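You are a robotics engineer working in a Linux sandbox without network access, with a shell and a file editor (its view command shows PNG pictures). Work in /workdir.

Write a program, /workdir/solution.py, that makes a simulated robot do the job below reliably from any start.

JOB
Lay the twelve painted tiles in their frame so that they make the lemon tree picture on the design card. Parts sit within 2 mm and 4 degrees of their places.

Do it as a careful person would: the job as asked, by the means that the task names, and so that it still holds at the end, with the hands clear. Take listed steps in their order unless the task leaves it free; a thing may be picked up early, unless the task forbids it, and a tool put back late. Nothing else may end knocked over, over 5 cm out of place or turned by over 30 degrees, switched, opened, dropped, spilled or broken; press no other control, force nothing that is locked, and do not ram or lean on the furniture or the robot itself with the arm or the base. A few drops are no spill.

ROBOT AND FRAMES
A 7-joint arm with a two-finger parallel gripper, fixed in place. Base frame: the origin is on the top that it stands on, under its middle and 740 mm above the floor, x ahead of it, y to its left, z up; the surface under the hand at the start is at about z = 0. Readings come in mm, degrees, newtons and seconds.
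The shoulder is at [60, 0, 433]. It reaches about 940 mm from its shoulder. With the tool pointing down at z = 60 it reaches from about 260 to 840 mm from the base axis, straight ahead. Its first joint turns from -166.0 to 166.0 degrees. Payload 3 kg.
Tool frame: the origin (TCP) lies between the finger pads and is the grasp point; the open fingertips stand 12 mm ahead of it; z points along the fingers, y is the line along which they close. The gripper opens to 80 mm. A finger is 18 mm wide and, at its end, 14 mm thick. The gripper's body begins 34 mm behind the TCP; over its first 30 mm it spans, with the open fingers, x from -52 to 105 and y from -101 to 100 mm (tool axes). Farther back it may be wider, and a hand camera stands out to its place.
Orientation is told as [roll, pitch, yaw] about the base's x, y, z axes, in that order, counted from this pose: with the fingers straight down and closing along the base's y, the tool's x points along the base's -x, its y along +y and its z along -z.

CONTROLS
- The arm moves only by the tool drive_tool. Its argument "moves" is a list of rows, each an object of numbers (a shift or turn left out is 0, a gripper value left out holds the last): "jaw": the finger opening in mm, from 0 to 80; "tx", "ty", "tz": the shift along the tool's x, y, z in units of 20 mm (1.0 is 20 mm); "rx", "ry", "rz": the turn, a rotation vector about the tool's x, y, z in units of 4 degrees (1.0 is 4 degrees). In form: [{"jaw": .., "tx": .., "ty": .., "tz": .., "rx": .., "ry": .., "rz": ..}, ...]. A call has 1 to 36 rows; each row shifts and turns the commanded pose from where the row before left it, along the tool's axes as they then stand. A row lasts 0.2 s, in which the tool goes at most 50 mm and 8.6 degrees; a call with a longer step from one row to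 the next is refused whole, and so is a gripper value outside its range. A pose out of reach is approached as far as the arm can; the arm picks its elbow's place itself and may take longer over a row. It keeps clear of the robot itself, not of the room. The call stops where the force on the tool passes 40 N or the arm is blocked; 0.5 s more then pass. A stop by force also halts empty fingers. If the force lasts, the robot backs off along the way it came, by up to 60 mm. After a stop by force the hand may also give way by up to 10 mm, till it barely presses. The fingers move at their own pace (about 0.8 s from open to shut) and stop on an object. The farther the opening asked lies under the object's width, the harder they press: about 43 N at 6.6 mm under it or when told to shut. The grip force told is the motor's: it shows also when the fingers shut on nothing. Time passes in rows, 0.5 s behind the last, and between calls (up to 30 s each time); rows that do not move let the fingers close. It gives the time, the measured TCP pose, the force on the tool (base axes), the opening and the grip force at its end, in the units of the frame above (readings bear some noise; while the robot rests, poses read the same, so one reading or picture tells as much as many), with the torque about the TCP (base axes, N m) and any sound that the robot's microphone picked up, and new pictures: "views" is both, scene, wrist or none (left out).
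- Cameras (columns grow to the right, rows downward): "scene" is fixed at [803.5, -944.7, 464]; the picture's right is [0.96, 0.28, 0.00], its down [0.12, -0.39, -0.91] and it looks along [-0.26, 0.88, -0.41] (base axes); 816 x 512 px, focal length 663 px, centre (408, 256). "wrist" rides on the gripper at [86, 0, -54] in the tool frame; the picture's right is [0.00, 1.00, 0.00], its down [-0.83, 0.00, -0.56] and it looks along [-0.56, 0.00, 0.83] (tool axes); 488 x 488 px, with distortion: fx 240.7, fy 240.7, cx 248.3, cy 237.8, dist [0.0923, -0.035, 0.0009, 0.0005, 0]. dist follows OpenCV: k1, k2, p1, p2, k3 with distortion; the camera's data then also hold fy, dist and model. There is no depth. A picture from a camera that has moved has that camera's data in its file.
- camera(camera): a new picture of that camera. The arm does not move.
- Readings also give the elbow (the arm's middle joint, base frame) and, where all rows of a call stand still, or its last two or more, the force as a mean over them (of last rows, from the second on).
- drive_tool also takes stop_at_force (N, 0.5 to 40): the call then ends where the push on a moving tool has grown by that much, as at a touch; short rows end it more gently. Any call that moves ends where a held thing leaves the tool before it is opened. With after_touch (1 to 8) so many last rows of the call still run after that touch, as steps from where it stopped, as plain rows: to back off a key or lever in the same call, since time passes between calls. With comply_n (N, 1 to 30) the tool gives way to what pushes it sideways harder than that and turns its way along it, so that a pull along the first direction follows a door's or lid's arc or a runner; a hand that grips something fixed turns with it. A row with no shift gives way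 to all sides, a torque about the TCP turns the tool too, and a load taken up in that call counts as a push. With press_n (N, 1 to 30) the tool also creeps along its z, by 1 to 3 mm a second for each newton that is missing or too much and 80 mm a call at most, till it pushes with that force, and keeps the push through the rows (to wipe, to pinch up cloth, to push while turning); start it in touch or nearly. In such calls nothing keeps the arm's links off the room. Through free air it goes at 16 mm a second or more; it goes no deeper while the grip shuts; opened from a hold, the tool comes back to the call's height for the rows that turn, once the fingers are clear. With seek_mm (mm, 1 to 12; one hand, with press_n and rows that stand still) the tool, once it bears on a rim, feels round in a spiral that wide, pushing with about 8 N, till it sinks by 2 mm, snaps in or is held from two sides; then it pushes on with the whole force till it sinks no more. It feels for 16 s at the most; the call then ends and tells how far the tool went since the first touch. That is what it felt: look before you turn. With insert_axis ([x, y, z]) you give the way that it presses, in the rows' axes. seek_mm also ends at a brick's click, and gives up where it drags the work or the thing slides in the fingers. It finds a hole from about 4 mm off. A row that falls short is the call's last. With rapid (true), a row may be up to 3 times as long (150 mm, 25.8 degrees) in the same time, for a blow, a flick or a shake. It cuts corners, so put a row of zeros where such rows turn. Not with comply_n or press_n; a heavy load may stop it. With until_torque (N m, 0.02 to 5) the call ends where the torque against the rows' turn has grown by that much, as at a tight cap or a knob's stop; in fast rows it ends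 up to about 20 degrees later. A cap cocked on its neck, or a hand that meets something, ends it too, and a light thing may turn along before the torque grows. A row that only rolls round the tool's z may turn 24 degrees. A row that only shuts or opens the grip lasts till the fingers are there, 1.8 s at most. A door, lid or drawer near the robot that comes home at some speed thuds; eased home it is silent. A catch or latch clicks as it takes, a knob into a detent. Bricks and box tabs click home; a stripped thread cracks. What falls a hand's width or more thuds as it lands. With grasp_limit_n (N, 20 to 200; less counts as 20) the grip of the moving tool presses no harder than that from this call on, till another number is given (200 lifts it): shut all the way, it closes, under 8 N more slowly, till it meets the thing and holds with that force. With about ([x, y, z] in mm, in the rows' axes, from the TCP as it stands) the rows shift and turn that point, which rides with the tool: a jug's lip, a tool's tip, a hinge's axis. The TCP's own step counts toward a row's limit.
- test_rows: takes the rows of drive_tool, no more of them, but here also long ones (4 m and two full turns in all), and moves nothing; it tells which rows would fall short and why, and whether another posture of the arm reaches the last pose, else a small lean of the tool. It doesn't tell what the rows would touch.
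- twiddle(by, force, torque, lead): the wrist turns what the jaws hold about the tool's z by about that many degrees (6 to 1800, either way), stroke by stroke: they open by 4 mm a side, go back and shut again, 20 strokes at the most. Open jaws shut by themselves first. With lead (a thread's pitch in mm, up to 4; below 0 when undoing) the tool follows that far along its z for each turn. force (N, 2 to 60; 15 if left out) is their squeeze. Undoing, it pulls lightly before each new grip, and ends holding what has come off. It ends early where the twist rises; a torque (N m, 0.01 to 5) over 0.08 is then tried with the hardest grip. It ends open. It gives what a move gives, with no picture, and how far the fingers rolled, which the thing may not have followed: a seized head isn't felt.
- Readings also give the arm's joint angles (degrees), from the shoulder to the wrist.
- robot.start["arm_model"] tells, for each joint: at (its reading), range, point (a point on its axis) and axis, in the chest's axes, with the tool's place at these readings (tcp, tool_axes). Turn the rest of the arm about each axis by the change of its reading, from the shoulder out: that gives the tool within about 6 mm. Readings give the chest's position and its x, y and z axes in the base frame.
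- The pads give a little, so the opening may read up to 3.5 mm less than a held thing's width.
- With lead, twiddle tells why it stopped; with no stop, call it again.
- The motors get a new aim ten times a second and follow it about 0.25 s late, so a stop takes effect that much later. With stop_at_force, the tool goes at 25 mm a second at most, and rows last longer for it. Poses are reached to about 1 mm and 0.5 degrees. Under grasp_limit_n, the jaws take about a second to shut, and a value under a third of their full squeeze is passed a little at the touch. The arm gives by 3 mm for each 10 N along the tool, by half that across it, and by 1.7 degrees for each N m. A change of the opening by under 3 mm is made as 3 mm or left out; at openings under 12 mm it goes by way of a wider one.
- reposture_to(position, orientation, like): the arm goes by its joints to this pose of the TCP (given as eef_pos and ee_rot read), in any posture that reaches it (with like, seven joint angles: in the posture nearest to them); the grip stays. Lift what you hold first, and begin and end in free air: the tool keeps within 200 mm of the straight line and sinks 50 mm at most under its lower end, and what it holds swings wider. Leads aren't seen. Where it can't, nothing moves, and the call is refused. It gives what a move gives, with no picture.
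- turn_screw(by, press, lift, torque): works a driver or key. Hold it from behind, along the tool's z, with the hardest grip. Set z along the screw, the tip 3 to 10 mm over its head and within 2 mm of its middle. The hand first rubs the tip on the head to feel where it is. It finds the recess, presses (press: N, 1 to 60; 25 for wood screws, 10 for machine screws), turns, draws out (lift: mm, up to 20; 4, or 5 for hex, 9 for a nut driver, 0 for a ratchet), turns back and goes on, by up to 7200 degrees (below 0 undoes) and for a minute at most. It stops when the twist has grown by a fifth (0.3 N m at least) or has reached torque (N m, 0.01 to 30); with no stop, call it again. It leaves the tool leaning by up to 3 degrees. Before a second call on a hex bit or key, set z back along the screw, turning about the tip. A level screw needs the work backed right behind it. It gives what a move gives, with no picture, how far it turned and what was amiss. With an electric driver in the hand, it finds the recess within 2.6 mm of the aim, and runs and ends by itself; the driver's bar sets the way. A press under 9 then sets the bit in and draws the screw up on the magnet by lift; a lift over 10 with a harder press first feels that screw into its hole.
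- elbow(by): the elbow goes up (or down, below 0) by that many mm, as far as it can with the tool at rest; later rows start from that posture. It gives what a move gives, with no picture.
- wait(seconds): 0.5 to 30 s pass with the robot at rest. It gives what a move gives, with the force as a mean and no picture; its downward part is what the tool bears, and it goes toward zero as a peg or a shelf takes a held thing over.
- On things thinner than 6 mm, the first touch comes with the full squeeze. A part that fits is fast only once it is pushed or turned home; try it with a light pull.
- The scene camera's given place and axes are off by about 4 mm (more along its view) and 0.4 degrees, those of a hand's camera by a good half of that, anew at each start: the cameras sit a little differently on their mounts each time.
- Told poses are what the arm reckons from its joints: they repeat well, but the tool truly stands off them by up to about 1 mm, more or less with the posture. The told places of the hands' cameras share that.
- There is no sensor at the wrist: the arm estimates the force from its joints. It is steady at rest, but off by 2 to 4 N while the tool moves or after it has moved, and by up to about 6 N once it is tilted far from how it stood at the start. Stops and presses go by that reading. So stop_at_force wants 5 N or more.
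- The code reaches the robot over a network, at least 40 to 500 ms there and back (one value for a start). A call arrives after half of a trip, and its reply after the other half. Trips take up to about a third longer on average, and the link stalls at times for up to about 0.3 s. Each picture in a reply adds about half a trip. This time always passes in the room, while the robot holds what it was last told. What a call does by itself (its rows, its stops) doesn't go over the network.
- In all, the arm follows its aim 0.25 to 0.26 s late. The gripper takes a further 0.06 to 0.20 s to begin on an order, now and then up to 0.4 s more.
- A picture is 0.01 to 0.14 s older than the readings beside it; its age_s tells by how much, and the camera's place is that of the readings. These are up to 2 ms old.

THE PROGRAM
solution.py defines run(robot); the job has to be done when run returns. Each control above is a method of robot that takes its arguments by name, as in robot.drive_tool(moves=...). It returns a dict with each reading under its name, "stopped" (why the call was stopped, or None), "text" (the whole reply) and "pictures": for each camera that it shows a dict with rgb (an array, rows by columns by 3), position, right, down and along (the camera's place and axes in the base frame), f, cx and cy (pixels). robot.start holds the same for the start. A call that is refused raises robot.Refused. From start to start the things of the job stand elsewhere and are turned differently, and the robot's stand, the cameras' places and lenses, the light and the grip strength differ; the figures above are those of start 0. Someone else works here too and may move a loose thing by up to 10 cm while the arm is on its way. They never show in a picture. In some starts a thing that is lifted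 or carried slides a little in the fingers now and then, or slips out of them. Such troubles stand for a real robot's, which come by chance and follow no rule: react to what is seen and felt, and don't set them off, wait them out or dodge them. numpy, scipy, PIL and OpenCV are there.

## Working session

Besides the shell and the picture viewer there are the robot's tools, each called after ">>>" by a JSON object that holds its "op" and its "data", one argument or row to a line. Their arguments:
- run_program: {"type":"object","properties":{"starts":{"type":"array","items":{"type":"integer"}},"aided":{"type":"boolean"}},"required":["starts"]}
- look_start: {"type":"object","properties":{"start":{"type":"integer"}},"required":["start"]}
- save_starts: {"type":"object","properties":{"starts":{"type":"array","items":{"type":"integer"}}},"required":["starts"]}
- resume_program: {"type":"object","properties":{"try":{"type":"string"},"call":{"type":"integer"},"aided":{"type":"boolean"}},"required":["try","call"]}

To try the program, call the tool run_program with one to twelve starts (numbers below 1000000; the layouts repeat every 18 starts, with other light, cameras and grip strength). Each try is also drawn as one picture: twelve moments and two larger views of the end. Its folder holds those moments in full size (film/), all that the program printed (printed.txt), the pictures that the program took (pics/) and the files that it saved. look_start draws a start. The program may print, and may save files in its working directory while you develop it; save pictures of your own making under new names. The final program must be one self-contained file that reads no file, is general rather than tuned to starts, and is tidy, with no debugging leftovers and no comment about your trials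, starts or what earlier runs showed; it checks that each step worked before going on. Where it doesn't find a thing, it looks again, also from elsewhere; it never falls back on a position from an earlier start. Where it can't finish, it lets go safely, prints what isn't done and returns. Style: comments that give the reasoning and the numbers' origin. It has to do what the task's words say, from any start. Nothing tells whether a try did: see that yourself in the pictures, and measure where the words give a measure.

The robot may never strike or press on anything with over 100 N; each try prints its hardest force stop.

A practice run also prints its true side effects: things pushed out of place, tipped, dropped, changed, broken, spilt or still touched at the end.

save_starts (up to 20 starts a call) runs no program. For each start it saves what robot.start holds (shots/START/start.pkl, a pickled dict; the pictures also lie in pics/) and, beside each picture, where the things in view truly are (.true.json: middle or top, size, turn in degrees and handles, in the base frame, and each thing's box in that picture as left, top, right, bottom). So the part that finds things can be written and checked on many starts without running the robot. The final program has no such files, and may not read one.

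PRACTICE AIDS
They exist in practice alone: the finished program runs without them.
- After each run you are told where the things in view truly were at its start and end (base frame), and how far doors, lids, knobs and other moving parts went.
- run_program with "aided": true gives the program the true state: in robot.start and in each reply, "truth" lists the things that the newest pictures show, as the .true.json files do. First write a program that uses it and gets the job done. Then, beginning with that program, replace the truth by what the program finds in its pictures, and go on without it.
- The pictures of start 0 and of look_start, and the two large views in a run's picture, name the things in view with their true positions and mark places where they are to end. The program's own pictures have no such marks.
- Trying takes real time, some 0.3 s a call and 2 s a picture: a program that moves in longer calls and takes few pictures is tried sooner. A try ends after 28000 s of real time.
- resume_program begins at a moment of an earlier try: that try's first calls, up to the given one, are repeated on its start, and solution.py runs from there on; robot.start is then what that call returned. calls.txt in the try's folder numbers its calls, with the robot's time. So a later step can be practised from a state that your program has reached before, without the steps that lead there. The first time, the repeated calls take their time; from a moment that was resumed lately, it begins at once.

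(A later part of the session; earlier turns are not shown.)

```bash
cd /workdir && cat src/b_vision.py
```

```text
# ---------------------------------------------------------------------------------------------
# Pictures
# ---------------------------------------------------------------------------------------------

def finger_hulls(hand, jaw):
    """Pad and stem of both fingers, each as the corners of a convex piece."""
    half = jaw / 2
    pad = corners((-10, half - 1, -TIP), (10, half + 15, 12))
    stem = np.r_[corners((-10, half + 5, 8), (10, half + 16, 12)),
                 corners((-12, half, 26), (12, half + 28, 40))]
    return [to_base(hand, piece * [1, side, 1]) for piece in (pad, stem) for side in (1, -1)]


class View:
    """A picture with its camera. For the hand's camera, hand is the hand's pose at that time."""

    def __init__(self, picture, mount=np.zeros(6), hand=None):
        self.rgb = picture["rgb"].astype(np.float32)
        self.lens = picture
        self.hand = hand
        self.remount(mount)
        self.open = np.ones(self.rgb.shape[:2], np.uint8)
        if hand is not None:    # the hand's body fills the picture's lower edge
            body = self.project(to_base(hand, (-22.0, 0.0, 34.0)))
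            self.open[int(body[1]) - 8:] = 0

    def remount(self, mount):
        """Correct the told place of the camera by a small pose in the camera's own axes."""
        told = np.stack([self.lens["right"], self.lens["down"], self.lens["along"]], 1)
        self.origin = np.asarray(self.lens["position"]) + told @ mount[:3]
        self.axes = told @ axes(mount)

    def project(self, points):
        """Pixels of base points; far outside the picture for points that the lens cannot see."""
        local = (np.asarray(points, float) - self.origin) @ self.axes
        depth = np.maximum(local[..., 2], 1.0)
        x, y = local[..., 0] / depth, local[..., 1] / depth
        r2 = x * x + y * y
        if "dist" in self.lens:
            k1, k2, p1, p2, k3 = self.lens["dist"]
            r2 = np.minimum(r2, 2.2)    # the polynomial folds back beyond the picture's corners
            gain = 1 + r2 * (k1 + r2 * (k2 + r2 * k3))
            x, y = (x * gain + 2 * p1 * x * y + p2 * (r2 + 2 * x * x),
                    y * gain + 2 * p2 * x * y + p1 * (r2 + 2 * y * y))
        pixels = np.stack([self.lens["cx"] + self.lens["f"] * x,
                           self.lens["cy"] + self.lens.get("fy", self.lens["f"]) * y], -1)
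        return np.where(local[..., 2:] > 1.0, np.clip(pixels, -2000, 3000), -2000)

    def ray(self, pixel):
        """Direction through a pixel, without the distortion: good enough for a first guess."""
        x, y = (np.asarray(pixel) - (self.lens["cx"], self.lens["cy"])) / self.lens["f"]
        return self.axes @ (x, y, 1.0)

    def middle_on_table(self):
        """A point of the table round which a picture from above shows the most."""
        ray = self.ray((self.lens["cx"], self.lens["cy"] - 60.0))
        return self.origin - ray * self.origin[2] / min(ray[2], -0.5)

    def without(self, hulls, margin=2):
        """A copy of this view that leaves out what convex things hide, and some pixels round them."""
        view = copy.copy(self)
        view.open = self.open.copy()
        for hull in hulls:
            border = cv2.convexHull(np.round(self.project(hull)).astype(np.int32))
            cv2.fillConvexPoly(view.open, border, 0)
            cv2.polylines(view.open, [border], True, 0, max(1, 2 * margin))
        return view

    def coarseness(self, point):
        """The width of a pixel at a point, in mm."""
        return float(np.linalg.norm(point[:3] - self.origin) / self.lens["f"])

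    def sample(self, points, image=None):
        """Values of the picture (or an image made of it) at a 2-D array of base points,
        and which of the points are in sight."""
        pixels = self.project(points).astype(np.float32)
        values = cv2.remap(self.rgb if image is None else image, pixels, None, cv2.INTER_LINEAR,
                           borderMode=cv2.BORDER_REPLICATE)
        return values, cv2.remap(self.open, pixels, None, cv2.INTER_NEAREST) > 0


def blur(image, sigma):
    return cv2.GaussianBlur(image, (0, 0), sigma, borderType=cv2.BORDER_REFLECT)


class Edges:
    """Where a picture shows the edges of a flat model.

    Each model point has a normal in the model's xy plane along which a grey image gets brighter,
    or a colour image changes in any way. The steepest rise within reach of the point is taken,
    if it is at least least per mm.
    """

    def __init__(self, view, image, pose, points, normals, reach, least):
        self.view = view
        self.model_normals = normals
        along = np.cross(UP, normals)
        offsets = np.linspace(-reach, reach, 25)
        across = points[:, None] + offsets[:, None] * normals[:, None]
        strips = [view.sample(to_base(pose, across + t * along[:, None]), image)
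                  for t in (-3.0, -1.5, 0.0, 1.5, 3.0)]
        rise = np.gradient(np.mean([values for values, _ in strips], 0), offsets, axis=1)
        rise = cv2.blur(rise, (5, 1), borderType=cv2.BORDER_REPLICATE)
        if rise.ndim == 3:
            rise = np.linalg.norm(rise, axis=2)
        top = np.clip(rise.argmax(1), 1, len(offsets) - 2)
        before, peak, after = (rise[np.arange(len(top)), top + i] for i in (-1, 0, 1))
        self.in_sight = np.all([seen for _, seen in strips], (0, 2))
        self.found = self.in_sight & (peak > least) & (peak >= before) & (peak >= after)
        between = 0.5 * (before - after) / np.minimum(before - 2 * peak + after, -1e-6)
        spot = points + (offsets[top] + between * (offsets[1] - offsets[0]))[:, None] * normals
        self.points = points[self.found]
        self.pixels = view.project(to_base(pose, spot[self.found]))
        tangent = view.project(to_base(pose, (spot + along)[self.found])) - self.pixels
        self.normals = tangent[:, ::-1] * (1, -1) / np.linalg.norm(tangent, axis=1)[:, None]

    def misses(self, pose):
        """How many pixels each found edge lies off the model at this pose."""
        return ((self.view.project(to_base(pose, self.points)) - self.pixels) * self.normals).sum(1)


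def outline(width, height, spacing, short=6.0):
    """Points along the sides of a centred rectangle, short of its corners, and outward normals."""
    points, normals = [], []
    for normal, depth, length in (((1, 0, 0), width, height), ((-1, 0, 0), width, height),
                                  ((0, 1, 0), height, width), ((0, -1, 0), height, width)):
        for t in np.linspace(short - length / 2, length / 2 - short, round(length / spacing)):
            points.append(np.multiply(normal, depth / 2) + t * np.cross(UP, normal))
            normals.append(normal)
    return np.array(points), np.array(normals, float)


# ---------------------------------------------------------------------------------------------
# The card
# ---------------------------------------------------------------------------------------------

def card_pose(x, y, yaw):
    return np.array([x, y, CARD_MIDDLE_Z, CARD_LEAN, 0.0, yaw])


def card_hull(card):
    """The corners of the card and of its prop's foot."""
    front, run = -card[2] / np.tan(np.radians(CARD_LEAN)), CARD_HEIGHT / np.tan(np.radians(CARD_LEAN))
    return to_base(level(*card[:2], 0.0, card[5]),
                   [(side * CARD_WIDTH / 2, front + y, z) for side in (-1, 1)
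                    for y, z in ((0.0, 0.0), (run, CARD_HEIGHT), (run, 0.0))])


def fit_card(view, pose, spread):
    """Fit the edges of the blue border. Gives the pose and the share of the border that fits."""
    width, height = COLUMNS * CARD_CELL, ROWS * CARD_CELL
    outer, outward = outline(width, height, 10.0, 16.0)
    points = np.r_[outer + 0.3 * outward, outer - CARD_BORDER * outward]    # 0.3: a printed hairline
    normals = np.r_[outward, -outward]
    red = np.ascontiguousarray(view.rgb[..., 0])    # dark in the border, bright on both sides
    expected = pose
    for reach in (9.0, 5.0, 3.0):
        edges = Edges(view, red, pose, points, normals, reach, 3.0)
        if edges.found.sum() < 20:
            return pose, 0.0
        pose = fit(lambda p: edges.misses(p) / (reach / 10), pose, spread, expected)
    return pose, np.sum(np.abs(edges.misses(pose)) < 1.5) / len(points)


def find_card(view):
    """The card's pose from its blue border, or None."""
    red, green, blue = np.moveaxis(blur(view.rgb, 0.7), -1, 0)
    mask = ((blue > 1.5 * red + 10) & (blue > 1.15 * green) & (view.open > 0)).astype(np.uint8)
    distance = cv2.distanceTransform(1 - mask, cv2.DIST_L2, 5)
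    ring, _ = outline(COLUMNS * CARD_CELL - CARD_BORDER, ROWS * CARD_CELL - CARD_BORDER, 20.0)

    def off_blue(pose):
        pixels, seen = view.sample(to_base(pose, ring)[None], distance)
        return np.where(seen, pixels * view.coarseness(pose), 15.0)[0]

    # Try the card at all distances and turns behind each of the largest blue patches.
    boxes = cv2.connectedComponentsWithStats(cv2.dilate(mask, np.ones((5, 5), np.uint8)))[2][1:]
    guesses = []
    for left, top, width, height, _ in sorted(boxes, key=lambda box: -box[2] * box[3])[:3]:
        ray = view.ray((left + width / 2, top + height / 2))
        facing = np.degrees(np.arctan2(ray[1], ray[0])) - 90
        for far, turn in itertools.product(np.geomspace(200, 2500, 48), range(-70, 71, 14)):
            guesses.append(card_pose(*(view.origin + far * ray)[:2], facing + turn))
    guesses.sort(key=lambda pose: np.minimum(off_blue(pose), 30.0).mean())
    best, best_share = None, 0.3    # the arm or the picture's edge may hide half of the border
    for guess in guesses[:6]:
        rough = fit(lambda p: off_blue(p) / 4.0, guess, (60, 60, 8, 0, 0, 20), rounds=25, step=0.5)
        pose, share = fit_card(view, rough, (30, 30, 8, 1, 0.5, 10))
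        if share > best_share and abs(pose[2] - CARD_MIDDLE_Z) < 30:
            best, best_share = pose, share
    return best


# ---------------------------------------------------------------------------------------------
# The tiles
# ---------------------------------------------------------------------------------------------

FACE_STEP = 0.75            # mm between the samples of a tile's face
FACE_SIZE = TILE - 6.0      # without the rounded edge and what blurs in over it
FACE = grid(FACE_SIZE, FACE_SIZE, FACE_STEP)
SAME_FACE = 0.8             # a tile correlates with its own cell by over 0.9, with others by under 0.65

# How far a pose may be off a guess: flat on a level surface, or lying anyhow.
FLAT = (10.0, 10.0, 0.0, 0.0, 0.0, 15.0)
ANYHOW = (10.0, 10.0, 10.0, 10.0, 10.0, 15.0)


def read_design(view, card):
    """The twelve faces as the card shows them. A tile lacks the part of its cell in the joint."""
    faces = [view.sample(to_base(card, FACE * CARD_CELL / PITCH + cell_middle(cell, CARD_CELL)))
             for cell in CELLS]
    return [face for face, _ in faces], min(seen.mean() for _, seen in faces)


def pattern(face, seen, grain):
    """A face's detail at the scale of grain (mm), freed of its lighting and scaled to unit size."""
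    colour = np.log(face + 25.0)
    weight = seen.astype(np.float32)[..., None]
    fine, broad = (blur(colour * weight, sigma) / (blur(weight, sigma)[..., None] + 1e-4)
                   for sigma in (grain / FACE_STEP, 4 * grain / FACE_STEP))
    detail = (fine - broad)[::2, ::2][seen[::2, ::2]]
    return detail.ravel() / (np.sqrt(np.mean(detail ** 2)) + 1e-6)


def tile_hull(tile):
    return to_base(tile, corners((-TILE / 2, -TILE / 2, -TILE_THICK), (TILE / 2, TILE / 2, 0.0)))


def in_sight(view, tile):
    return view.sample(to_base(tile, FACE[::4, ::4]))[1].mean() > 0.7


def fit_face(view, face, pose, spread):
    """Move a tile's pose until its face fits the picture. Gives the pose and the correlation."""
    def look(p):
        return view.sample(to_base(p, FACE))

    expected, match = pose, 0.0
    for grain in (2.5, np.clip(0.8 * view.coarseness(pose), 1.0, 2.0)):
        seen = look(pose)[1]
        if seen.mean() < 0.5:
            return pose, 0.0
        wanted = pattern(face, seen, grain)
        # Neighbouring samples are not independent, hence the weight well under 1 / noise.
        pose = fit(lambda p: (pattern(look(p)[0], seen, grain) - wanted) / (0.8 * grain),
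                   pose, spread, expected, rounds=10, step=0.25)
        match = float(np.mean(pattern(look(pose)[0], seen, grain) * wanted))
        if match < 0.5:
            break
    return pose, match


def fit_outline(view, pose, spread):
    """Refine a tile's pose by its outline, which is truer than the painting (good to 1 mm)."""
    points, outward = outline(TILE, TILE, 3.5, 5.0)
    # The edge is rounded by 1 mm. Where the side shows, the paint is seen to end under the
    # rounding; elsewhere the rounding itself makes the outline.
    side_shows = ((to_local(pose, view.origin) - points) * outward).sum(1, keepdims=True) > 0
    points = points - np.where(side_shows, UP, 0.3 * UP + 0.25 * outward)
    expected = pose
    for reach in (1.8, 1.4, 1.2):   # well short of a neighbour's edge, 4 mm away
        edges = Edges(view, view.rgb, pose, points, outward, reach, 8.0)
        if edges.found.sum() >= 20:
            pose = fit(lambda p: edges.misses(p) / (0.25 * reach), pose, spread, expected, step=0.05)
    return pose


def measure_tile(view, face, guesses, spread):
    """The pose of the tile with this face if it lies near one of the guesses, else None."""
    for guess in guesses:
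        pose, match = fit_face(view, face, guess, spread)
        if match > SAME_FACE:
            return fit_outline(view, pose, spread) if view.coarseness(pose) < 1.0 else pose
    return None


def top_view(view, middle, height, size, step):
    """The level plane at a height as seen from straight above, and where it is in sight."""
    points = grid(size, size, step / 2) + (middle[0], middle[1], height)
    image, seen = view.sample(points)
    shape = (len(points) // 2,) * 2
    return (cv2.resize(image, shape, interpolation=cv2.INTER_AREA),
            cv2.resize(seen.astype(np.float32), shape, interpolation=cv2.INTER_AREA) > 0.9)


def turned(image, yaw):
    """A top view with the direction yaw made its right, by a turn about its middle."""
    middle = (len(image) - 1) / 2
    matrix = cv2.getRotationMatrix2D((middle, middle), -float(yaw), 1.0)
    return cv2.warpAffine(image, matrix, image.shape[1::-1], borderMode=cv2.BORDER_REPLICATE)


def window_pose(middle, height, yaw, step, image, window, row, column):
    """The pose of a window whose top left corner is at (row, column) of a turned top view."""
    x = (column + window[1] / 2 - image.shape[1] / 2) * step
    y = (image.shape[0] / 2 - row - window[0] / 2) * step
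    return compose(level(middle[0], middle[1], height, yaw), level(x, y, 0.0, 0.0))


def unit_rows(patches):
    patches = patches - patches.mean((1, 2), keepdims=True)
    rows = patches.reshape(len(patches), -1)
    return rows / (np.linalg.norm(rows, axis=1, keepdims=True) + 1e-6)


def spot_tiles(view, faces, cells, middle, size, height=TILE_THICK):
    """For each of the cells, the few rough poses at which a picture looks most like its tile."""
    count = 12
    step = FACE_SIZE / count
    image, seen = top_view(view, middle, height, size, step)
    image = blur(image, 0.6)
    # Bare wood is of one hue, and every tile has several: only such places are worth trying.
    hue = np.log((image[..., 2] + 20) / (image[..., 0] + 20))
    box = (count - 2, count - 2)
    varied = cv2.blur(hue ** 2, box) - cv2.blur(hue, box) ** 2 > 0.07 ** 2
    worth = (varied & (cv2.blur(seen.astype(np.float32), box) > 0.8)).astype(np.float32)
    small = [blur(cv2.resize(faces[cell], (count, count), interpolation=cv2.INTER_AREA), 0.6)
             for cell in cells]
    wanted = unit_rows(np.array([np.rot90(face, k) for face in small for k in range(4)]))
    hits = {cell: [] for cell in cells}
    for yaw in np.arange(0.0, 90.0, 10.0):
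        windows = np.lib.stride_tricks.sliding_window_view(turned(image, yaw), (count, count, 3))
        inside = turned(worth, yaw)[count // 2:, count // 2:][:len(windows), :len(windows)]
        rows, columns = np.nonzero(inside > 0.5)
        if not len(rows):
            continue
        scores = np.concatenate([unit_rows(windows[rows[i:i + 4000], columns[i:i + 4000], 0]) @ wanted.T
                                 for i in range(0, len(rows), 4000)])
        for index, best in enumerate(scores.argmax(0)):
            pose = window_pose(middle, height, yaw, step, image, (count, count), rows[best], columns[best])
            pose[5] += 90.0 * (index % 4)
            hits[cells[index // 4]].append((scores[best, index], pose))
    spots = {cell: [] for cell in cells}
    for cell in cells:
        for score, pose in sorted(hits[cell], key=lambda hit: -hit[0]):
            known = any(apart(pose, other) < 15 and abs(wrap(pose[5] - other[5])) < 45 for other in spots[cell])
            if score > 0.6 and not known and len(spots[cell]) < 4:
                spots[cell].append(pose)
    return spots


# ---------------------------------------------------------------------------------------------
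# The frame
# ---------------------------------------------------------------------------------------------

def colour_kinds(image):
    """How much each pixel looks like the frame's brown rim, its grey lattice and the table."""
    # Log ratios to green hardly change with the light. Measured (red, blue): rim (0.3, -0.35),
    # table (0.2, -0.6), lattice (0, 0), each within about 0.08 in red and 0.2 in blue.
    red, blue = (np.log((image[..., i] + 8) / (image[..., 1] + 8)) for i in (0, 2))
    brown = np.clip((red + 0.3 * blue - 0.07) / 0.08, 0, 1) * (blue < -0.1)
    grey = np.clip((0.3 - np.abs(red) - np.abs(blue)) / 0.15, 0, 1)
    wood = (1 - brown) * (blue < -0.3) * (red > 0.03)
    return np.dstack([brown, grey, wood]).astype(np.float32)


def spot_frame(view, middle, size, filled=()):
    """The rough pose, up to half a turn, at which a picture looks most like the frame.

    Also gives a score, which is 1 for a whole frame in plain sight and near 0 for no frame.
    """
    step = 4.0
    image, seen = top_view(view, middle, RIB_Z, size, step)
    kinds = colour_kinds(image) * seen[..., None]

    def within(points, extent):
        return np.all(np.abs(points[..., :2]) < np.divide(extent, 2), -1)

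    points = grid(FRAME[0] + 38, FRAME[1] + 40, 1.0)
    whole, lining = within(points, FRAME), within(points, LINING)
    votes = np.zeros(points.shape, np.float32)
    votes[lining] = np.array([-1.0, 1.0, -1.0]) * 0.35 / lining.sum()
    for cell in filled:     # a tile may show any colour but the table's
        votes[within(points - cell_middle(cell), (PITCH, PITCH))] *= (0, 0, 1)
    votes[whole & ~lining] = np.array([1.0, -1.0, -1.0]) * 0.45 / (whole & ~lining).sum()
    votes[~whole] = np.array([0.0, -1.0, 1.0]) * 0.2 / (~whole).sum()
    votes = cv2.resize(votes, None, fx=1 / step, fy=1 / step, interpolation=cv2.INTER_AREA) * step ** 2

    def attempt(yaw):
        scores = cv2.matchTemplate(turned(kinds, yaw), votes, cv2.TM_CCORR)
        row, column = np.unravel_index(scores.argmax(), scores.shape)
        return (window_pose(middle, RIB_Z, yaw, step, kinds, votes.shape, row, column),
                float(scores[row, column]))

    rough = max(map(attempt, np.arange(0, 360 if filled else 180, 6)), key=lambda hit: hit[1])[0]
    return max(map(attempt, rough[5] + np.arange(-4, 5)), key=lambda hit: hit[1])


def lattice_edges(view, pose, empty, reach):
    """The rims of the empty pockets: the ribs' tops are brighter than the walls and the floor."""
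    points, outward = outline(POCKET, POCKET, 9.0, 8.0)
    return Edges(view, view.rgb.mean(-1), pose,
                 np.concatenate([points + cell_middle(cell) for cell in empty]),
                 np.tile(outward, (len(empty), 1)), reach, 6.0)


def seat_pose(frame, cell):
    return compose(frame, level(*cell_middle(cell)[:2], SEATED_Z - RIB_Z, 0.0))


def measure_frame(view, guess, laid):
    """The frame's pose if it lies within some 6 mm of the guess, else None.

    laid holds the faces of the tiles in it, by cell. Those tiles give its pose to within their
    play, and the rims of the empty pockets then give it to about 0.1 mm.
    """
    spread = (10.0, 10.0, 0.5, 0.2, 0.2, 3.0)
    shown = [cell for cell in laid if in_sight(view, seat_pose(guess, cell))]
    tiles = {cell: measure_tile(view, laid[cell], [seat_pose(guess, cell)], FLAT) for cell in shown}
    tiles = {cell: tile for cell, tile in tiles.items() if tile is not None}
    if 2 * len(tiles) < len(shown):
        return None

    def tile_misses(pose):
        return np.ravel([tile_hull(seat_pose(pose, cell))[1::2, :2] - tile_hull(tile)[1::2, :2]
                         for cell, tile in tiles.items()])

    pose = fit(tile_misses, guess, spread) if tiles else guess
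    empty = [cell for cell in CELLS if cell not in laid]
    for reach in ((2.0, 1.2) if tiles else (7.0, 4.0, 2.0, 1.2)) if empty else ():
        edges = lattice_edges(view.without(tile_hull(seat_pose(pose, cell)) for cell in laid), pose, empty, reach)
        if edges.found.sum() < 8:
            return pose if len(tiles) > 1 else None
        pose = fit(lambda p: np.r_[edges.misses(p) / (0.25 * reach), tile_misses(p)], pose, spread, guess, step=0.05)
    if tiles:
        return pose
    # Edges of every direction have to fit. They would do so one pocket further on too,
    # but there the rim would not be brown.
    fitting = np.zeros(len(edges.found), bool)
    fitting[edges.found] = np.abs(edges.misses(pose)) < 1.0
    sides = [edges.in_sight & (edges.model_normals @ heading(yaw) > 0.5) for yaw in (0, 90, 180, 270)]
    rim, seen = view.sample(to_base(pose, outline(*np.add(FRAME, LINING) / 2, 6.0)[0] + (RIM_Z - RIB_Z) * UP)[None])
    if all(fitting[side].sum() >= 0.4 * side.sum() for side in sides) and fitting.sum() >= 20 \
            and colour_kinds(rim)[seen, 0].sum() > 0.7 * seen.sum():
        return pose
    return None
```

```bash
cd /workdir && grep -v REFUSED runs/008_start0/printed.txt | grep -v '^ \[' | cut -c1-200 | head -150; cat dev/t_plan.py; ls dev
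```

```text
    [4s] look 1 at [674.4 -46.6 307.3  -7.2 -22.7  58.4] q [-10  15   4 122  34  30 -90]
    [6s] look 2 at [673.7 -46.5 362.1  -5.6 -12.7  58.2] q [ -5  11  -1 118  14  41 -73]
  [6s] read_card [] None [744.4  20.7 126.5  60.    0.  -40.8]
    [12s] look 3 at [581.8 -80.1 298.    0.2  22.1  30.1] q [  3  16  -8 116 -11  67 -29]
  [12s] find_frame [] True [ 533.9 -114.8   20.1    0.    -0.3   46.4]
  [12s] note_tiles [] [0, 1, 2, 3, 4, 5, 6, 8, 9, 10, 11] [7]
    [21s] look 4 at [344.6 135.  297.3  -0.3  21.8  -0.1] q [ 17 -16   5 156  10  62  15]
  [21s] find_frame [] True [ 532.5 -113.3   19.9    0.2   -0.3   46.4]
  [21s] note_tiles [] [7] []
    [25s] look 5 at [585.3 -83.  146.5   0.2  22.   29.9] q [  1  33  -7 116 -11  50 -26]
  [25s] find_frame [] True [ 533.7 -115.    20.     0.1   -0.1   46.4]
    [30s] look 6 at [ 563.3 -166.6  147.3   -0.1   22.   -60. ] q [-10  33 -12 116  26  52  19]
  [30s] find_frame [] True [ 532.7 -113.2   19.7   -0.1   -0.    46.4]
    [36s] look 7 at [502.7 -61.5 147.7  -0.1  22.  120.5] q [  8  21 -19 144 -77  10 -54]
  [36s] find_frame [] True [ 535.8 -113.9   20.     0.3    0.1   46.4]
  [36s] calibrate [] None ([1.77, 1.0, 2.25, 0.1, 0.47, -2.83], array([ 534.1, -113.4,   18. ,    0. ,    0. ,   49.3]))
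    [40s] look 8 at [337.3 -92.9  63.9   0.   -0.1 140.2] q [ -25   34   -6  143 -131   -4  -38]
  [48s] take [6] True (53.2, array([337.4, -93.1,  12.7,   0. ,   0. ,  53.2]))
    [51s] look 9 at [515.4 -59.   63.7  -0.1   0.2 139.2] q [  13   54  -30  107 -133  -33   -8]
  [51s] find_frame [] True [ 535.4 -114.5   17.9    0.    -1.    49.1]
  tile 7 held [ -0.    2.9  -5.7   0.    0.  -89.4] stops 16.4 off [ 1.2  1.3  4.4 -0.3  0.6  0.2] grip 6.3
    [63s] look 10 at [515.2 -59.4  64.4  -0.1  -0.1 139.1] q [   3   51  -16  104 -154  -29   10]
  tile 7 lies [-0.   0.1  0.4 -0.6 -0.8  0.1]
    [68s] look 11 at [410.2 131.7  64.5   0.1  -0.1 131.6] q [  32   42  -20  126 -135  -19   23]
  [76s] take [11] True (53.2, array([410. , 128.5,  13.7,  -1.1,   0.2, 134.2]))
Looking again: the pocket of tile 12 is out of reach.
    [143s] look 12 at [343.2 217.6 282.6  21.9   9.9 220.3] q [ 126   33  -86  137 -160  -33  -11]
  [143s] find_frame [] True [ 544.8 -104.7   18.2    0.6   -0.2   49.2]
  [143s] note_tiles [] [1, 3, 7, 9, 11] []
    [150s] look 13 at [390.7  27.   63.5   0.    0.2 194.5] q [   9   37  -15  137 -127  -11  -70]
  [157s] take [9] True (53.5, array([385.6,  25.5,  12.7,   0. ,   0. , 284.8]))
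    [166s] look 14 at [ 608.3 -197.6   63.1    0.3    0.8  -40.6] q [-10  45  -9 114  18  23   8]
  [166s] find_frame [] False [ 544.8 -104.7   18.2    0.6   -0.2   49.2]
Looking again: the frame is not where it was.
    [181s] look 15 at [ 659.6 -228.3  296.4    0.3   22.2  -29.8] q [-14  39 -11  80  10  84   3]
  [181s] find_frame [] True [ 529.9 -117.4   18.3   -0.1   -0.    49.3]
  [181s] note_tiles [] [0, 2, 4, 5, 8, 9, 10] []
    [186s] look 16 at [ 590.9 -342.3   64.4   -0.3    0.1  -55.6] q [-19  51 -13 102  21  30   9]
  [194s] take [4] True (53.5, array([ 585.4, -339.8,   12.7,    0. ,    0. ,   35.3]))
    [197s] look 17 at [ 510.1 -216.1   64.7    0.1    0.   -40.8] q [-16  38  -7 131  21  12  -1]
  [197s] find_frame [] False [ 529.9 -117.4   18.3   -0.1   -0.    49.3]
Looking again: the frame is not where it was.
    [213s] look 18 at [ 539.7 -267.3  297.5   -0.4   22.   -60.1] q [-17  21 -16 109  16  72  19]
  [213s] find_frame [] True [ 528.7 -112.4   18.2   -0.1    0.    49.3]
  [213s] note_tiles [] [2, 4, 5, 8, 9, 10] []
    [218s] look 19 at [ 413.4 -278.4   63.6    0.1    0.  -130.8] q [-15  37 -14 137  50  11  55]
  [226s] take [4] True (53.2, array([ 411.5, -276.4,   12.7,    0. ,    0. ,   50.3]))
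    [228s] look 20 at [ 439.3 -216.    63.8    0.1    0.  -130.4] q [ -8  36 -12 139  52   9  62]
  [228s] find_frame [] True [ 531.3 -110.8   18.     1.     0.    49.1]
  tile 5 held [  -1.     3.1   -5.6    0.     0.  -179.2] stops 17.0 off [ 0.1  1.4  5.   0.   0.  -0.3] grip 6.3
    [238s] look 21 at [ 439.1 -216.    64.8    0.     0.1 -130.5] q [ -8  36 -13 139  52  10  62]
  tile 5 lies [-0.8  0.1  0.9 -0.1  0.4  0. ]
    [244s] look 22 at [ 738.6 -201.2   64.2    0.2    0.     2.3] q [-16  60  -1  81   1  39 -20]
Looking again: tile 9 is not where it was.
    [248s] look 23 at [ 768.  -149.   297.7   -0.2   22.4   59.9] q [ -7  46   0  70 -22  75 -59]
  [248s] find_frame [] True [ 530.2 -124.2   18.2    0.1   -0.1   49.3]
  [248s] note_tiles [] [0, 2, 5, 8, 9] [3]
    [260s] look 24 at [584.2 135.5 298.5   0.3  21.8   0. ] q [  8  20   5 110   4  72  12]
  [260s] find_frame [] True [ 546.2 -112.5   17.7    0.1   -0.    49.2]
  [260s] note_tiles [] [3, 8, 9, 11] []
    [267s] look 25 at [ 674.  -191.7   64.2   -0.2    0.1  140.5] q [ -37   54   20   99  -30   32 -139]
Looking again: tile 10 is not where it was.
    [271s] look 26 at [ 623.6 -161.3  298.3    0.4   21.7  150.2] q [ -43   13   25  132  -33   18 -140]
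  [271s] find_frame [] True [ 531.1 -120.1   18.7   -0.1   -0.2   49.3]
  [271s] note_tiles [] [8, 9, 10] []
    [276s] look 27 at [ 741.6 -209.4   66.2   -0.1    0.    91.9] q [-29  62  14  79 -20  41 -99]
  [284s] take [8] True (53.2, array([ 737.4, -213. ,   12.7,    0. ,    0. ,   92.5]))
    [287s] look 28 at [ 550.3 -186.3   67.3    0.     0.    49.5] q [-27  39   5 127 -12  14 -62]
  [287s] find_frame [] True [ 529.2 -113.5   17.2   -0.3   -0.3   49.1]
  tile 9 held [ 1.   2.9 -7.9  0.   0.   0.6] stops 19.5 off [ 0.3 -0.7  7.5  0.   0.   0.1] grip 8.3
    [295s] look 29 at [ 548.2 -179.4   64.8   -0.2   -0.4   48.9] q [-27  39   5 128 -12  13 -60]
  [295s] find_frame [] True [ 529.2 -113.4   16.9   -1.    -0.1   49.1]
  tile 9 held [ 1.   2.9 -7.8  0.   0.   0.9] stops 18.4 off [ 0.2 -0.7  6.4  0.  -0.1 -0.2] grip 8.3
    [302s] look 30 at [ 547.6 -178.6   66.5   -1.2    0.1   49.5] q [-26  39   4 128 -13  12 -60]
  [302s] find_frame [] True [ 529.4 -113.1   16.9   -1.    -0.    49.1]
  tile 9 held [ 1.   2.8 -7.6  0.   0.   1.2] stops 18.6 off [ 0.  -0.3  6.6  0.1  0.  -0.1] grip 8.3
    [310s] look 31 at [ 547.6 -178.3   65.9   -0.9    0.1   49.2] q [-26  39   4 128 -13  12 -59]
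  [310s] find_frame [] True [ 529.2 -113.2   16.7   -0.9   -0.    49. ]
  tile 9 held [ 1.1  3.  -7.6  0.   0.   1.2] stops 18.7 off [-0.  -0.2  6.7 -0.2  0.1  0. ] grip 8.3
    [317s] look 32 at [ 548.1 -178.4   65.8   -0.9   -0.1   48.9] q [-26  39   4 128 -14  12 -59]
  [317s] find_frame [] True [ 529.5 -113.5   16.7   -1.    -0.    49.1]
  tile 9 held [ 1.   2.9 -7.6  0.   0.   1.3] stops 18.6 off [-0.1  0.1  6.6  0.3 -0.2  0.1] grip 8.3
Looking again: tile 9 does not go into its pocket.
    [338s] look 33 at [ 546.3 -167.5  298.1    0.2   22.    60. ] q [-12   9  -1 128 -26  53 -56]
  [338s] find_frame [] True [ 528.9 -112.9   18.5   -0.3   -0.1   49.3]
  [338s] note_tiles [] [0, 1, 2, 5, 8, 9, 10] [7]
    [348s] look 34 at [373.6 164.7 297.3  -0.2  21.9  -0.1] q [  7 -10  17 149  13  62  15]
  [348s] find_frame [] False [ 528.9 -112.9   18.5   -0.3   -0.1   49.3]
  [348s] note_tiles [] [1, 3, 4, 7, 11] []
    [354s] look 35 at [ 527.4 -128.    79.6    0.1   22.    60. ] q [ -8  36  -4 128 -40  30 -35]
  [354s] inspect [4] None {4, 6}
    [358s] look 36 at [ 408.9 -255.3   63.5    0.     0.   140.1] q [ -63   37   16  138  -58   11 -132]
  [366s] take [8] True (53.2, array([ 404.4, -250.9,   12.7,    0. ,    0. ,   50. ]))
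    [369s] look 37 at [ 478.  -183.8   64.6   -0.1    0.6  139.5] q [ -52   38   18  135  -56   14 -121]
  [369s] find_frame [] True [ 529.6 -112.9   19.8    0.2   -1.1   49. ]
  tile 9 held [ -0.2   2.9  -6.1   0.    0.  -89.6] stops 16.8 off [ 0.1  0.7  4.8 -0.  -0.3 -0. ] grip 6.3
    [378s] look 38 at [ 478.7 -183.9   64.4   -0.1    0.5  139. ] q [ -52   38   18  135  -56   14 -121]
  tile 9 lies [ 0.6 -0.8  0.4  1.7  0.7  0.1]
    [382s] look 39 at [ 510.7 -430.1   64.1   -0.4    0.   148.5] q [ -72   55   28  102  -42   34 -166]
Looking again: tile 11 is not where it was.
    [386s] look 40 at [ 480.7 -377.4  297.7    0.2   22.4  120.3] q [ -73   10   29  136  -38   17 -131]
  [386s] find_frame [] True [ 519.1 -112.9   19.1   -0.    -0.7   49.1]
  [386s] note_tiles [] [0, 5, 9, 10] []
    [393s] look 41 at [ 500.  -428.2   63.1    0.1    0.1  -31.9] q [-52  48   7 107 -12  26  -4]
  [401s] take [10] True (53.2, array([ 500.9, -427.6,   12.7,    0. ,    0. ,  238.4]))
    [406s] look 42 at [542.5 -96.5  65.4  -0.9   0.3 139. ] q [ -51   45   31  128  -63   23 -106]
  [406s] find_frame [] True [ 533.7 -115.5   17.6    0.1   -1.1   49.1]
    [409s] look 43 at [557.9 -99.1  64.2  -0.7  -0.5 139.4] q [ -51   47   32  125  -60   26 -110]
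  [409s] find_frame [] True [ 533.6 -116.1   17.6    0.2   -1.2   49. ]
  tile 11 held [ -0.9   3.   -5.5   0.    0.  -89.2] stops 18.3 off [-0.3 -0.5  6.3 -0.2  0.1 -0. ] grip 6.3
    [417s] look 44 at [ 557.8 -100.6   64.4   -1.    -0.2  139. ] q [ -51   46   31  125  -60   24 -110]
  [417s] find_frame [] True [ 533.7 -116.3   17.2    0.2   -1.2   49. ]
  tile 11 held [ -1.    3.   -5.5   0.    0.  -89.2] stops 17.6 off [-0.2  0.9  5.6 -0.2 -0.  -0. ] grip 6.3
    [424s] look 45 at [558.3 -99.5  64.3  -0.8  -0.3 139. ] q [ -50   46   31  125  -59   24 -110]
  [424s] find_frame [] True [ 533.7 -116.4   17.5    0.2   -1.2   49. ]
  tile 11 held [ -0.9   3.   -5.6   0.    0.  -89.2] stops 18.3 off [ 0.5 -0.1  6.3  0.3  0.   0.3] grip 6.3
    [432s] look 46 at [ 558.8 -100.6   63.9   -1.3   -0.1  138.9] q [ -49   46   30  125  -58   23 -110]
  [432s] find_frame [] True [ 533.3 -116.3   17.5    0.2   -1.2   49. ]
  tile 11 held [ -0.9   3.   -5.6   0.    0.  -89. ] stops 17.6 off [-0.9  0.2  5.6 -0.4  0.   0. ] grip 6.3
Looking again: tile 11 does not go into its pocket.
    [454s] look 47 at [547.4 -99.7 297.6   0.2  21.7 150.1] q [ -66   -2   52  150  -26   12 -139]
  [454s] find_frame [] True [ 534.3 -115.9   18.9    0.2   -0.7   49.2]
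  [454s] note_tiles [] [1, 5, 7, 9, 10, 11] []
    [460s] look 48 at [ 607.6 -285.1   65.6   -0.1   -0.3   50. ] q [-53  53  25 104 -39  32 -53]
  [468s] take [10] True (52.8, array([ 596.2, -285.6,   13.9,   -1.1,    0.9,   49.2]))
    [471s] look 49 at [629.6 -94.1  67.8   0.3  -0.8  49.2] q [-38  49  25 113 -42  27 -31]
  [471s] find_frame [] True [ 536.6 -120.1   19.9   -0.4   -0.5   52.2]
  tile 11 held [ 2.   3.  -9.6  0.   0.   1.8] stops 18.8 off [-0.  -0.3  6.8 -0.2  0.  -0.1] grip 8.3
    [478s] look 50 at [629.9 -93.7  69.4  -0.4  -0.5  52.1] q [-37  48  25 114 -43  27 -33]
  [478s] find_frame [] True [ 535.9 -121.1   19.4   -0.1   -0.3   50.2]
  tile 11 held [ 2.1  3.  -9.6  0.   0.   2. ] stops 19.2 off [ 0.4 -0.2  7.2  0.   0.   0.4] grip 8.3
    [486s] look 51 at [630.7 -97.7  67.9  -0.1  -0.4  50.2] q [-37  48  24 113 -41  27 -33]
  [486s] find_frame [] True [ 535.5 -120.5   18.3    0.8   -0.3   50.2]
  tile 11 held [ 2.4  3.1 -9.6  0.   0.   1.9] stops 20.9 off [-0.5 -0.1  8.9  0.1 -0.1  0. ] grip 8.3
    [493s] look 52 at [631.3 -97.2  65.9   0.7  -0.1  50. ] q [-36  48  24 113 -40  28 -34]
  [493s] find_frame [] True [ 533.1 -116.9   17.4   -0.2    0.1   49.3]
  tile 11 held [ 2.   2.9 -9.6  0.   0.   2.2] stops 19.3 off [ 0.4  0.1  7.3 -0.1 -0.  -0.2] grip 8.3
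    [501s] look 53 at [629.  -95.2  65.6  -0.3   0.3  49.2] q [-34  48  22 114 -40  26 -32]
  [501s] find_frame [] True [ 533.  -116.8   17.    -0.8    0.1   49.1]
  tile 11 held [ 2.   3.  -9.5  0.   0.   2.2] stops 19.0 off [-0.1  0.5  7.   0.1 -0.1 -0.1] grip 8.3
Looking again: tile 11 does not go into its pocket.
    [523s] look 54 at [ 655.5 -136.8  298.2    0.2   21.8    0.1] q [-29  33  21  90 -15  80  -3]
  [523s] find_frame [] True [ 532.8 -116.4   18.5   -0.5   -0.2   49.3]
  [523s] note_tiles [] [2, 3, 10] []
    [529s] look 55 at [520.6 147.9  64.8  -0.3   0.2 -52.2] q [ 12  37   4 134 -12  10  79]
Looking again: tile 4 is not where it was.
    [533s] look 56 at [549.6  96.1 297.6   0.1  22.2 -60.1] q [-10   8  16 130  22  54  51]
  [533s] find_frame [] True [ 546.7 -111.8   18.2   -0.1   -0.1   49.3]
  [533s] note_tiles [] [1, 3, 7, 9, 10, 11] [8]
    [544s] look 57 at [ 554.3 -195.   298.2   -0.1   21.9    0. ] q [-26  18   7 112 -10  71 -14]
import sys,time,pickle,json; sys.path.insert(0,'dev')
from lib import *
np.set_printoptions(precision=0,suppress=True,linewidth=160)
cards=pickle.load(open('dev/cards.pkl','rb'))
def table_of(s):
    T=json.load(open(f'shots/{s}/pics/000_scene.true.json'))['things']; t=Table(); t.card=cards[s].copy(); t.card[2]=CARD_MIDDLE_Z
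    t.frame=level(*T[0]['centre'][:2],18,t.card[5]+wrap(T[0]['yaw']-t.card[5],180))
    t.loose={c:level(*T[c+1]['centre'][:2],12.7,T[c+1]['yaw']) for c in CELLS}
    t.ground=[p[:2] for x in t.loose.values() for p in tile_hull(x)]+[p[:2] for p in frame_solid(t.frame).corners]+[t.card[:2]]
    return t
if __name__=='__main__':
  for s in map(int,sys.argv[1:]) if len(sys.argv)>1 else range(18):
    t=table_of(s); t0=time.time(); log=[]; d=pickle.load(open(f'shots/{s}/start.pkl','rb')); at=unwound(np.r_[d['eef_pos'],d['ee_rot']])
    def go(goal,pts):
        global at
        goal=unwound(goal); t1=time.time(); r=find_route(at,goal,pts,t.solids())
        if r is None or len(r)>1 or time.time()-t1>1: log.append(f'[route {r and len(r)} {time.time()-t1:.1f}s z{r and max(p[2] for p in r):.0f}]' if r else f'[NO ROUTE {at} {goal}]')
        at=goal
    p,f=viewpoints(t.card[:3],270,unit(heading(t.card[5]+90)-UP)); ok=possible(p,hand_points(80),t.solids(),15); i=np.flatnonzero(ok)[f[ok].argmin()]; log.append(f'card flaw {f[i]:.0f} {p[i]}'); go(p[i],hand_points(80))
    p,f=viewpoints(t.frame[:3],380,-UP); ok=possible(p,hand_points(80),t.solids(),15); i=np.flatnonzero(ok)[f[ok].argmin()]; log.append(f'frame flaw {f[i]:.0f}'); go(p[i],hand_points(80))
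    for it in range(30):
        if not t.loose: break
        plans=[(effort(at,unwound(compose(t.loose[c],g)))+effort(unwound(compose(t.loose[c],g)),t.hover(c,g))+60*g[2],c,g) for c in t.loose for g in t.ways_to_lay(c,t.loose[c])]
        if plans:
            _,c,g=min(plans,key=lambda p:p[0]); go(compose(t.loose[c],raised(g,HOVER)),hand_points(64)); del t.loose[c]; go(t.hover(c,g),hand_points(54,inverse(g))); t.laid.add(c); log.append(f'{c}{"sd"[int(g[2]<7)]}'); continue
        for c in t.loose:
            sl=next(t.slides(c,t.loose[c]),None) or next(t.slides(c,t.loose[c],2),None)
            if sl: go(raised(sl[0],HOVER),hand_points(0)); at=unwound(raised(shifted(*sl),HOVER)); log.append(f'slide{c}(r{apart(t.loose[c],SHOULDER):.0f} p{sl[0][4]:.0f} y{sl[0][5]-bearing(sl[0]):.0f} d{np.linalg.norm(sl[1]):.0f})'); t.loose[c]=shifted(t.loose[c],sl[1]); break
        else:
            for c in t.loose:
                st=next(t.stopovers(c),None)
                if st: log.append(f'stop{c}'); t.loose[c]=st[1]; break
            else: log.append(f'STUCK {t.loose}'); break
    print(s,f'{time.time()-t0:.1f}s',*log,flush=True)
base.py
cards.pkl
geo.py
lay.py
lib.py
meas.py
mount0.npy
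ov0.png
ov1.png
ov2.png
overview.py
sheet.py
t.png
t2.png
t_col.py
t_conf.py
t_meas.py
t_out.py
t_ov.py
t_plan.py
t_scene.py
t_tile.py
t_wr.py
tri.py
```

```bash
cd /workdir && cat runs/009_start0/printed.txt | cut -c1-200 | head -80; python3 -c "
import pickle
s=pickle.load(open('shots/0/start.pkl','rb'))
import pprint; pprint.pprint(s['arm_model'])"
```

```text
start 6.7 [ 399.6 -199.9   69.8    0.2    0.   -29.9] q [-23  31   0 149  35   0 -28] elbow [275.0, -92.9, 660.9] 
yaw 10.7 [ 400.1 -199.9   69.9    0.     0.2   30. ] q [-29  31   0 150   5  -1 -65] elbow [263.1, -112.9, 663.0] 
yaw 14.7 [ 400.  -199.7   69.8    0.     0.1   90. ] q [ -35   31   -1  150  -24   -1 -101] elbow [251.0, -135.0, 661.8] 
yaw 18.7 [ 399.8 -199.9   69.8    0.3    0.   149.8] q [ -43   32    3  147  -48    2 -142] elbow [234.9, -158.1, 659.0] 
elbow 19.7 [ 399.7 -199.9   69.8    0.3    0.   149.8] q [ -43   32    3  147  -48    2 -142] elbow [234.9, -158.1, 659.0] 
time: 19.7
eef_pos: [399.7, -199.9, 69.8]
ee_rot: [0.3, 0.0, 149.8]
ft_force: [0.2, -0.2, -1.0]
moment: [-0.06, 0.04, 0.02]
gripper_width: 80.1
grip_force: 0.1
joint angles: [-43.0, 31.7, 2.9, 146.7, -48.4, 2.4, -141.9]
elbow: [234.9, -158.1, 659.0]
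out of reach, approached as far as the arm can: ro
yaw back 29.0 [ 400.1 -200.2   69.9    0.1    0.2 -120.1] q [ -7  33 -12 144  64   7  40] elbow [296.9, -45.0, 654.0] 
elbow 30.3 [ 400.  -200.2   69.7    0.     0.2 -120. ] q [-17  32  -4 146  50   3  50] elbow [285.0, -73.9, 657.9] 
yaw 39.5 [ 400.5 -200.2   69.9    0.     0.1  150. ] q [ -55   33   12  144  -64    7 -131] elbow [212.8, -186.0, 653.0] 
reposture 41.9 [ 400.5 -200.5   69.8   -0.2    0.1  150.1] q [ -32   31    0  150   -7   -1 -175] elbow [257.1, -124.0, 662.0] 
time: 41.9
eef_pos: [400.5, -200.5, 69.8]
ee_rot: [-0.2, 0.1, 150.1]
ft_force: [0.0, -0.9, 0.1]
moment: [0.1, 0.01, 0.05]
gripper_width: 80.1
grip_force: 0.1
joint angles: [-32.2, 30.8, 0.0, 150.4, -7.3, -1.3, -175.0]
elbow: [257.1, -124.0, 662.0]
chest position: [0.1, -0.1, 432.8]
chest axes: [[1.0, 0.0, 0.0], [0.0, 1.0, 0.0], [0.0, 0.0, 1.0]]
near 50.7 [ 329.8  -59.6   69.5   -0.1   -0.4 -100. ] q [-42  39  38 161  62 -27  30] elbow [280.0, -128.8, 637.1] 
reposture 52.6 [ 329.4  -59.6   69.1    0.1   -0.3 -100.1] q [-20  30  13 168  22 -19  70] elbow [281.2, -63.1, 665.1] 
near yaw 61.9 [329.8 -59.5  69.6   0.   -0.1 169.9] q [  18   39  -39  161  -62  -26 -124] elbow [313.0, 27.1, 637.1] 
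elbow 63.4 [329.7 -59.6  69.5   0.   -0.1 169.8] q [   2   32  -22  166  -36  -19 -152] elbow [293.0, -21.1, 661.1] 
far 72.7 [ 679.6 -380.5   68.4   -0.3    0.1 -100. ] q [ -9  70 -32  72  40  50  50] elbow [369.8, -92.0, 478.0] 
far yaw 81.4 [ 680.  -380.4   68.4   -0.1    0.4  149.6] q [ -38   63    8   75  -11   42 -176] elbow [318.9, -186.9, 502.0] 
mid 90.2 [ 399.5 -199.3   69.5    0.    -0.1 -100.1] q [  3  35 -20 143  72  12  15] elbow [305.9, -13.9, 647.1] 
reposture 95.7 [ 400.4 -200.2   69.7    0.3    0.   149.8] q [ -31   31   -1  150   -8   -1 -173] elbow [258.0, -122.0, 661.9] 
reposture 100.0 [ 680.  -380.1   70.     0.2    0.     0. ] q [-31  63  -1  75   1  43 -32] elbow [333.0, -165.0, 503.9] 
reposture 102.6 [ 516.2 -224.3   34.5   -6.6   14.2   63.3] q [ -7  46 -19 128 -30   3 -54] elbow [335.1, -59.0, 598.7] the force on the tool passed its limit at 70 N (the readings are from after the 
reposture 105.0 [ 400.4 -199.8   70.6   -0.1    0.   100.1] q [ -34   31    0  150  -18   -1 -116] elbow [252.0, -130.9, 661.9] 
far 112.8 [ 678.6 -380.6   69.7    0.     0.1 -100.2] q [-10  68 -29  73  37  48  51] elbow [366.9, -98.1, 483.8] 
mid 117.0 [ 400.  -200.9   69.8    0.    -0.1 -100.2] q [ -5  34 -13 144  65   8  19] elbow [298.8, -39.0, 652.1] 
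mid yaw 125.7 [ 400.2 -200.5   69.8    0.4    0.1  140.3] q [ -36   31   -1  149  -32    0 -145] elbow [248.0, -140.1, 661.0] 
far 129.9 [ 679.6 -380.7   70.     0.1    0.1  140. ] q [ -44   64   16   74  -21   44 -161] elbow [307.0, -203.0, 497.8] 
far 138.3 [ 679.6 -381.    69.8    0.    -0.1 -100. ] q [-13  67 -25  73  32  47  53] elbow [362.8, -107.0, 488.8] 
mid 142.5 [ 400.2 -199.3   69.5    0.2    0.2 -100. ] q [-13  32  -6 145  57   4  25] elbow [289.9, -62.0, 656.0] 
mid yaw 151.1 [ 400.2 -199.2   69.5    0.     0.   139.8] q [ -43   32    3  147  -48    2 -132] elbow [234.9, -158.9, 657.9] 
far 155.3 [ 680.  -380.6   69.5    0.     0.   139.8] q [ -48   66   22   73  -28   46 -158] elbow [297.9, -215.9, 490.9] 
far 163.8 [ 679.5 -380.2   69.6   -0.1   -0.1 -100.1] q [-18  65 -19  74  24  45  57] elbow [357.1, -121.0, 495.0] 
mid 168.1 [ 400.5 -201.1   68.6    0.1    0.  -100.1] q [-21  32  -1 147  42   1  36] elbow [281.0, -85.0, 658.1] 
mid yaw 176.7 [ 400.6 -200.6   68.5   -0.1    0.   140.2] q [ -53   33   10  144  -62    6 -122] elbow [216.9, -184.1, 653.0] 
far 180.9 [ 679.1 -380.3   69.8    0.1    0.   139.7] q [ -52   68   27   73  -35   48 -155] elbow [289.1, -226.9, 486.0] 
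{'at': [11.91, -0.38, 0.04, 136.79, 0.04, 43.54, 12.04],
 'axis': [[0.0, 0.0, 1.0],
          [-0.2064, 0.9785, 0.0],
          [-0.0066, -0.0014, 1.0],
          [-0.2071, 0.9783, 0.0],
          [0.6746, 0.1428, -0.7242],
          [-0.2065, 0.9784, 0.0005],
          [0.0008, 0.0007, -1.0]],
 'point': [[60.0, 0.0, 0.0],
           [60.0, 0.0, 0.0],
           [57.9, -0.4, 316.0],
           [138.6, 16.6, 316.6],
           [456.1, 83.9, 95.4],
           [456.1, 83.9, 95.4],
           [542.3, 102.1, -11.5]],
 'range': [[-164.0, 164.0],
           [-99.0, 99.0],
           [-164.0, 164.0],
           [6.0, 174.0],
           [-164.0, 164.0],
           [-33.0, 179.0],
           [-209.0, 119.0]],
 'slides': [False, False, False, False, False, False, False],
 'tcp': [542.4, 102.2, -111.5],
 'tool_axes': [[-1.0, 0.0021, -0.0008],
               [0.0021, 1.0, 0.0007],
               [0.0008, 0.0007, -1.0]]}
```

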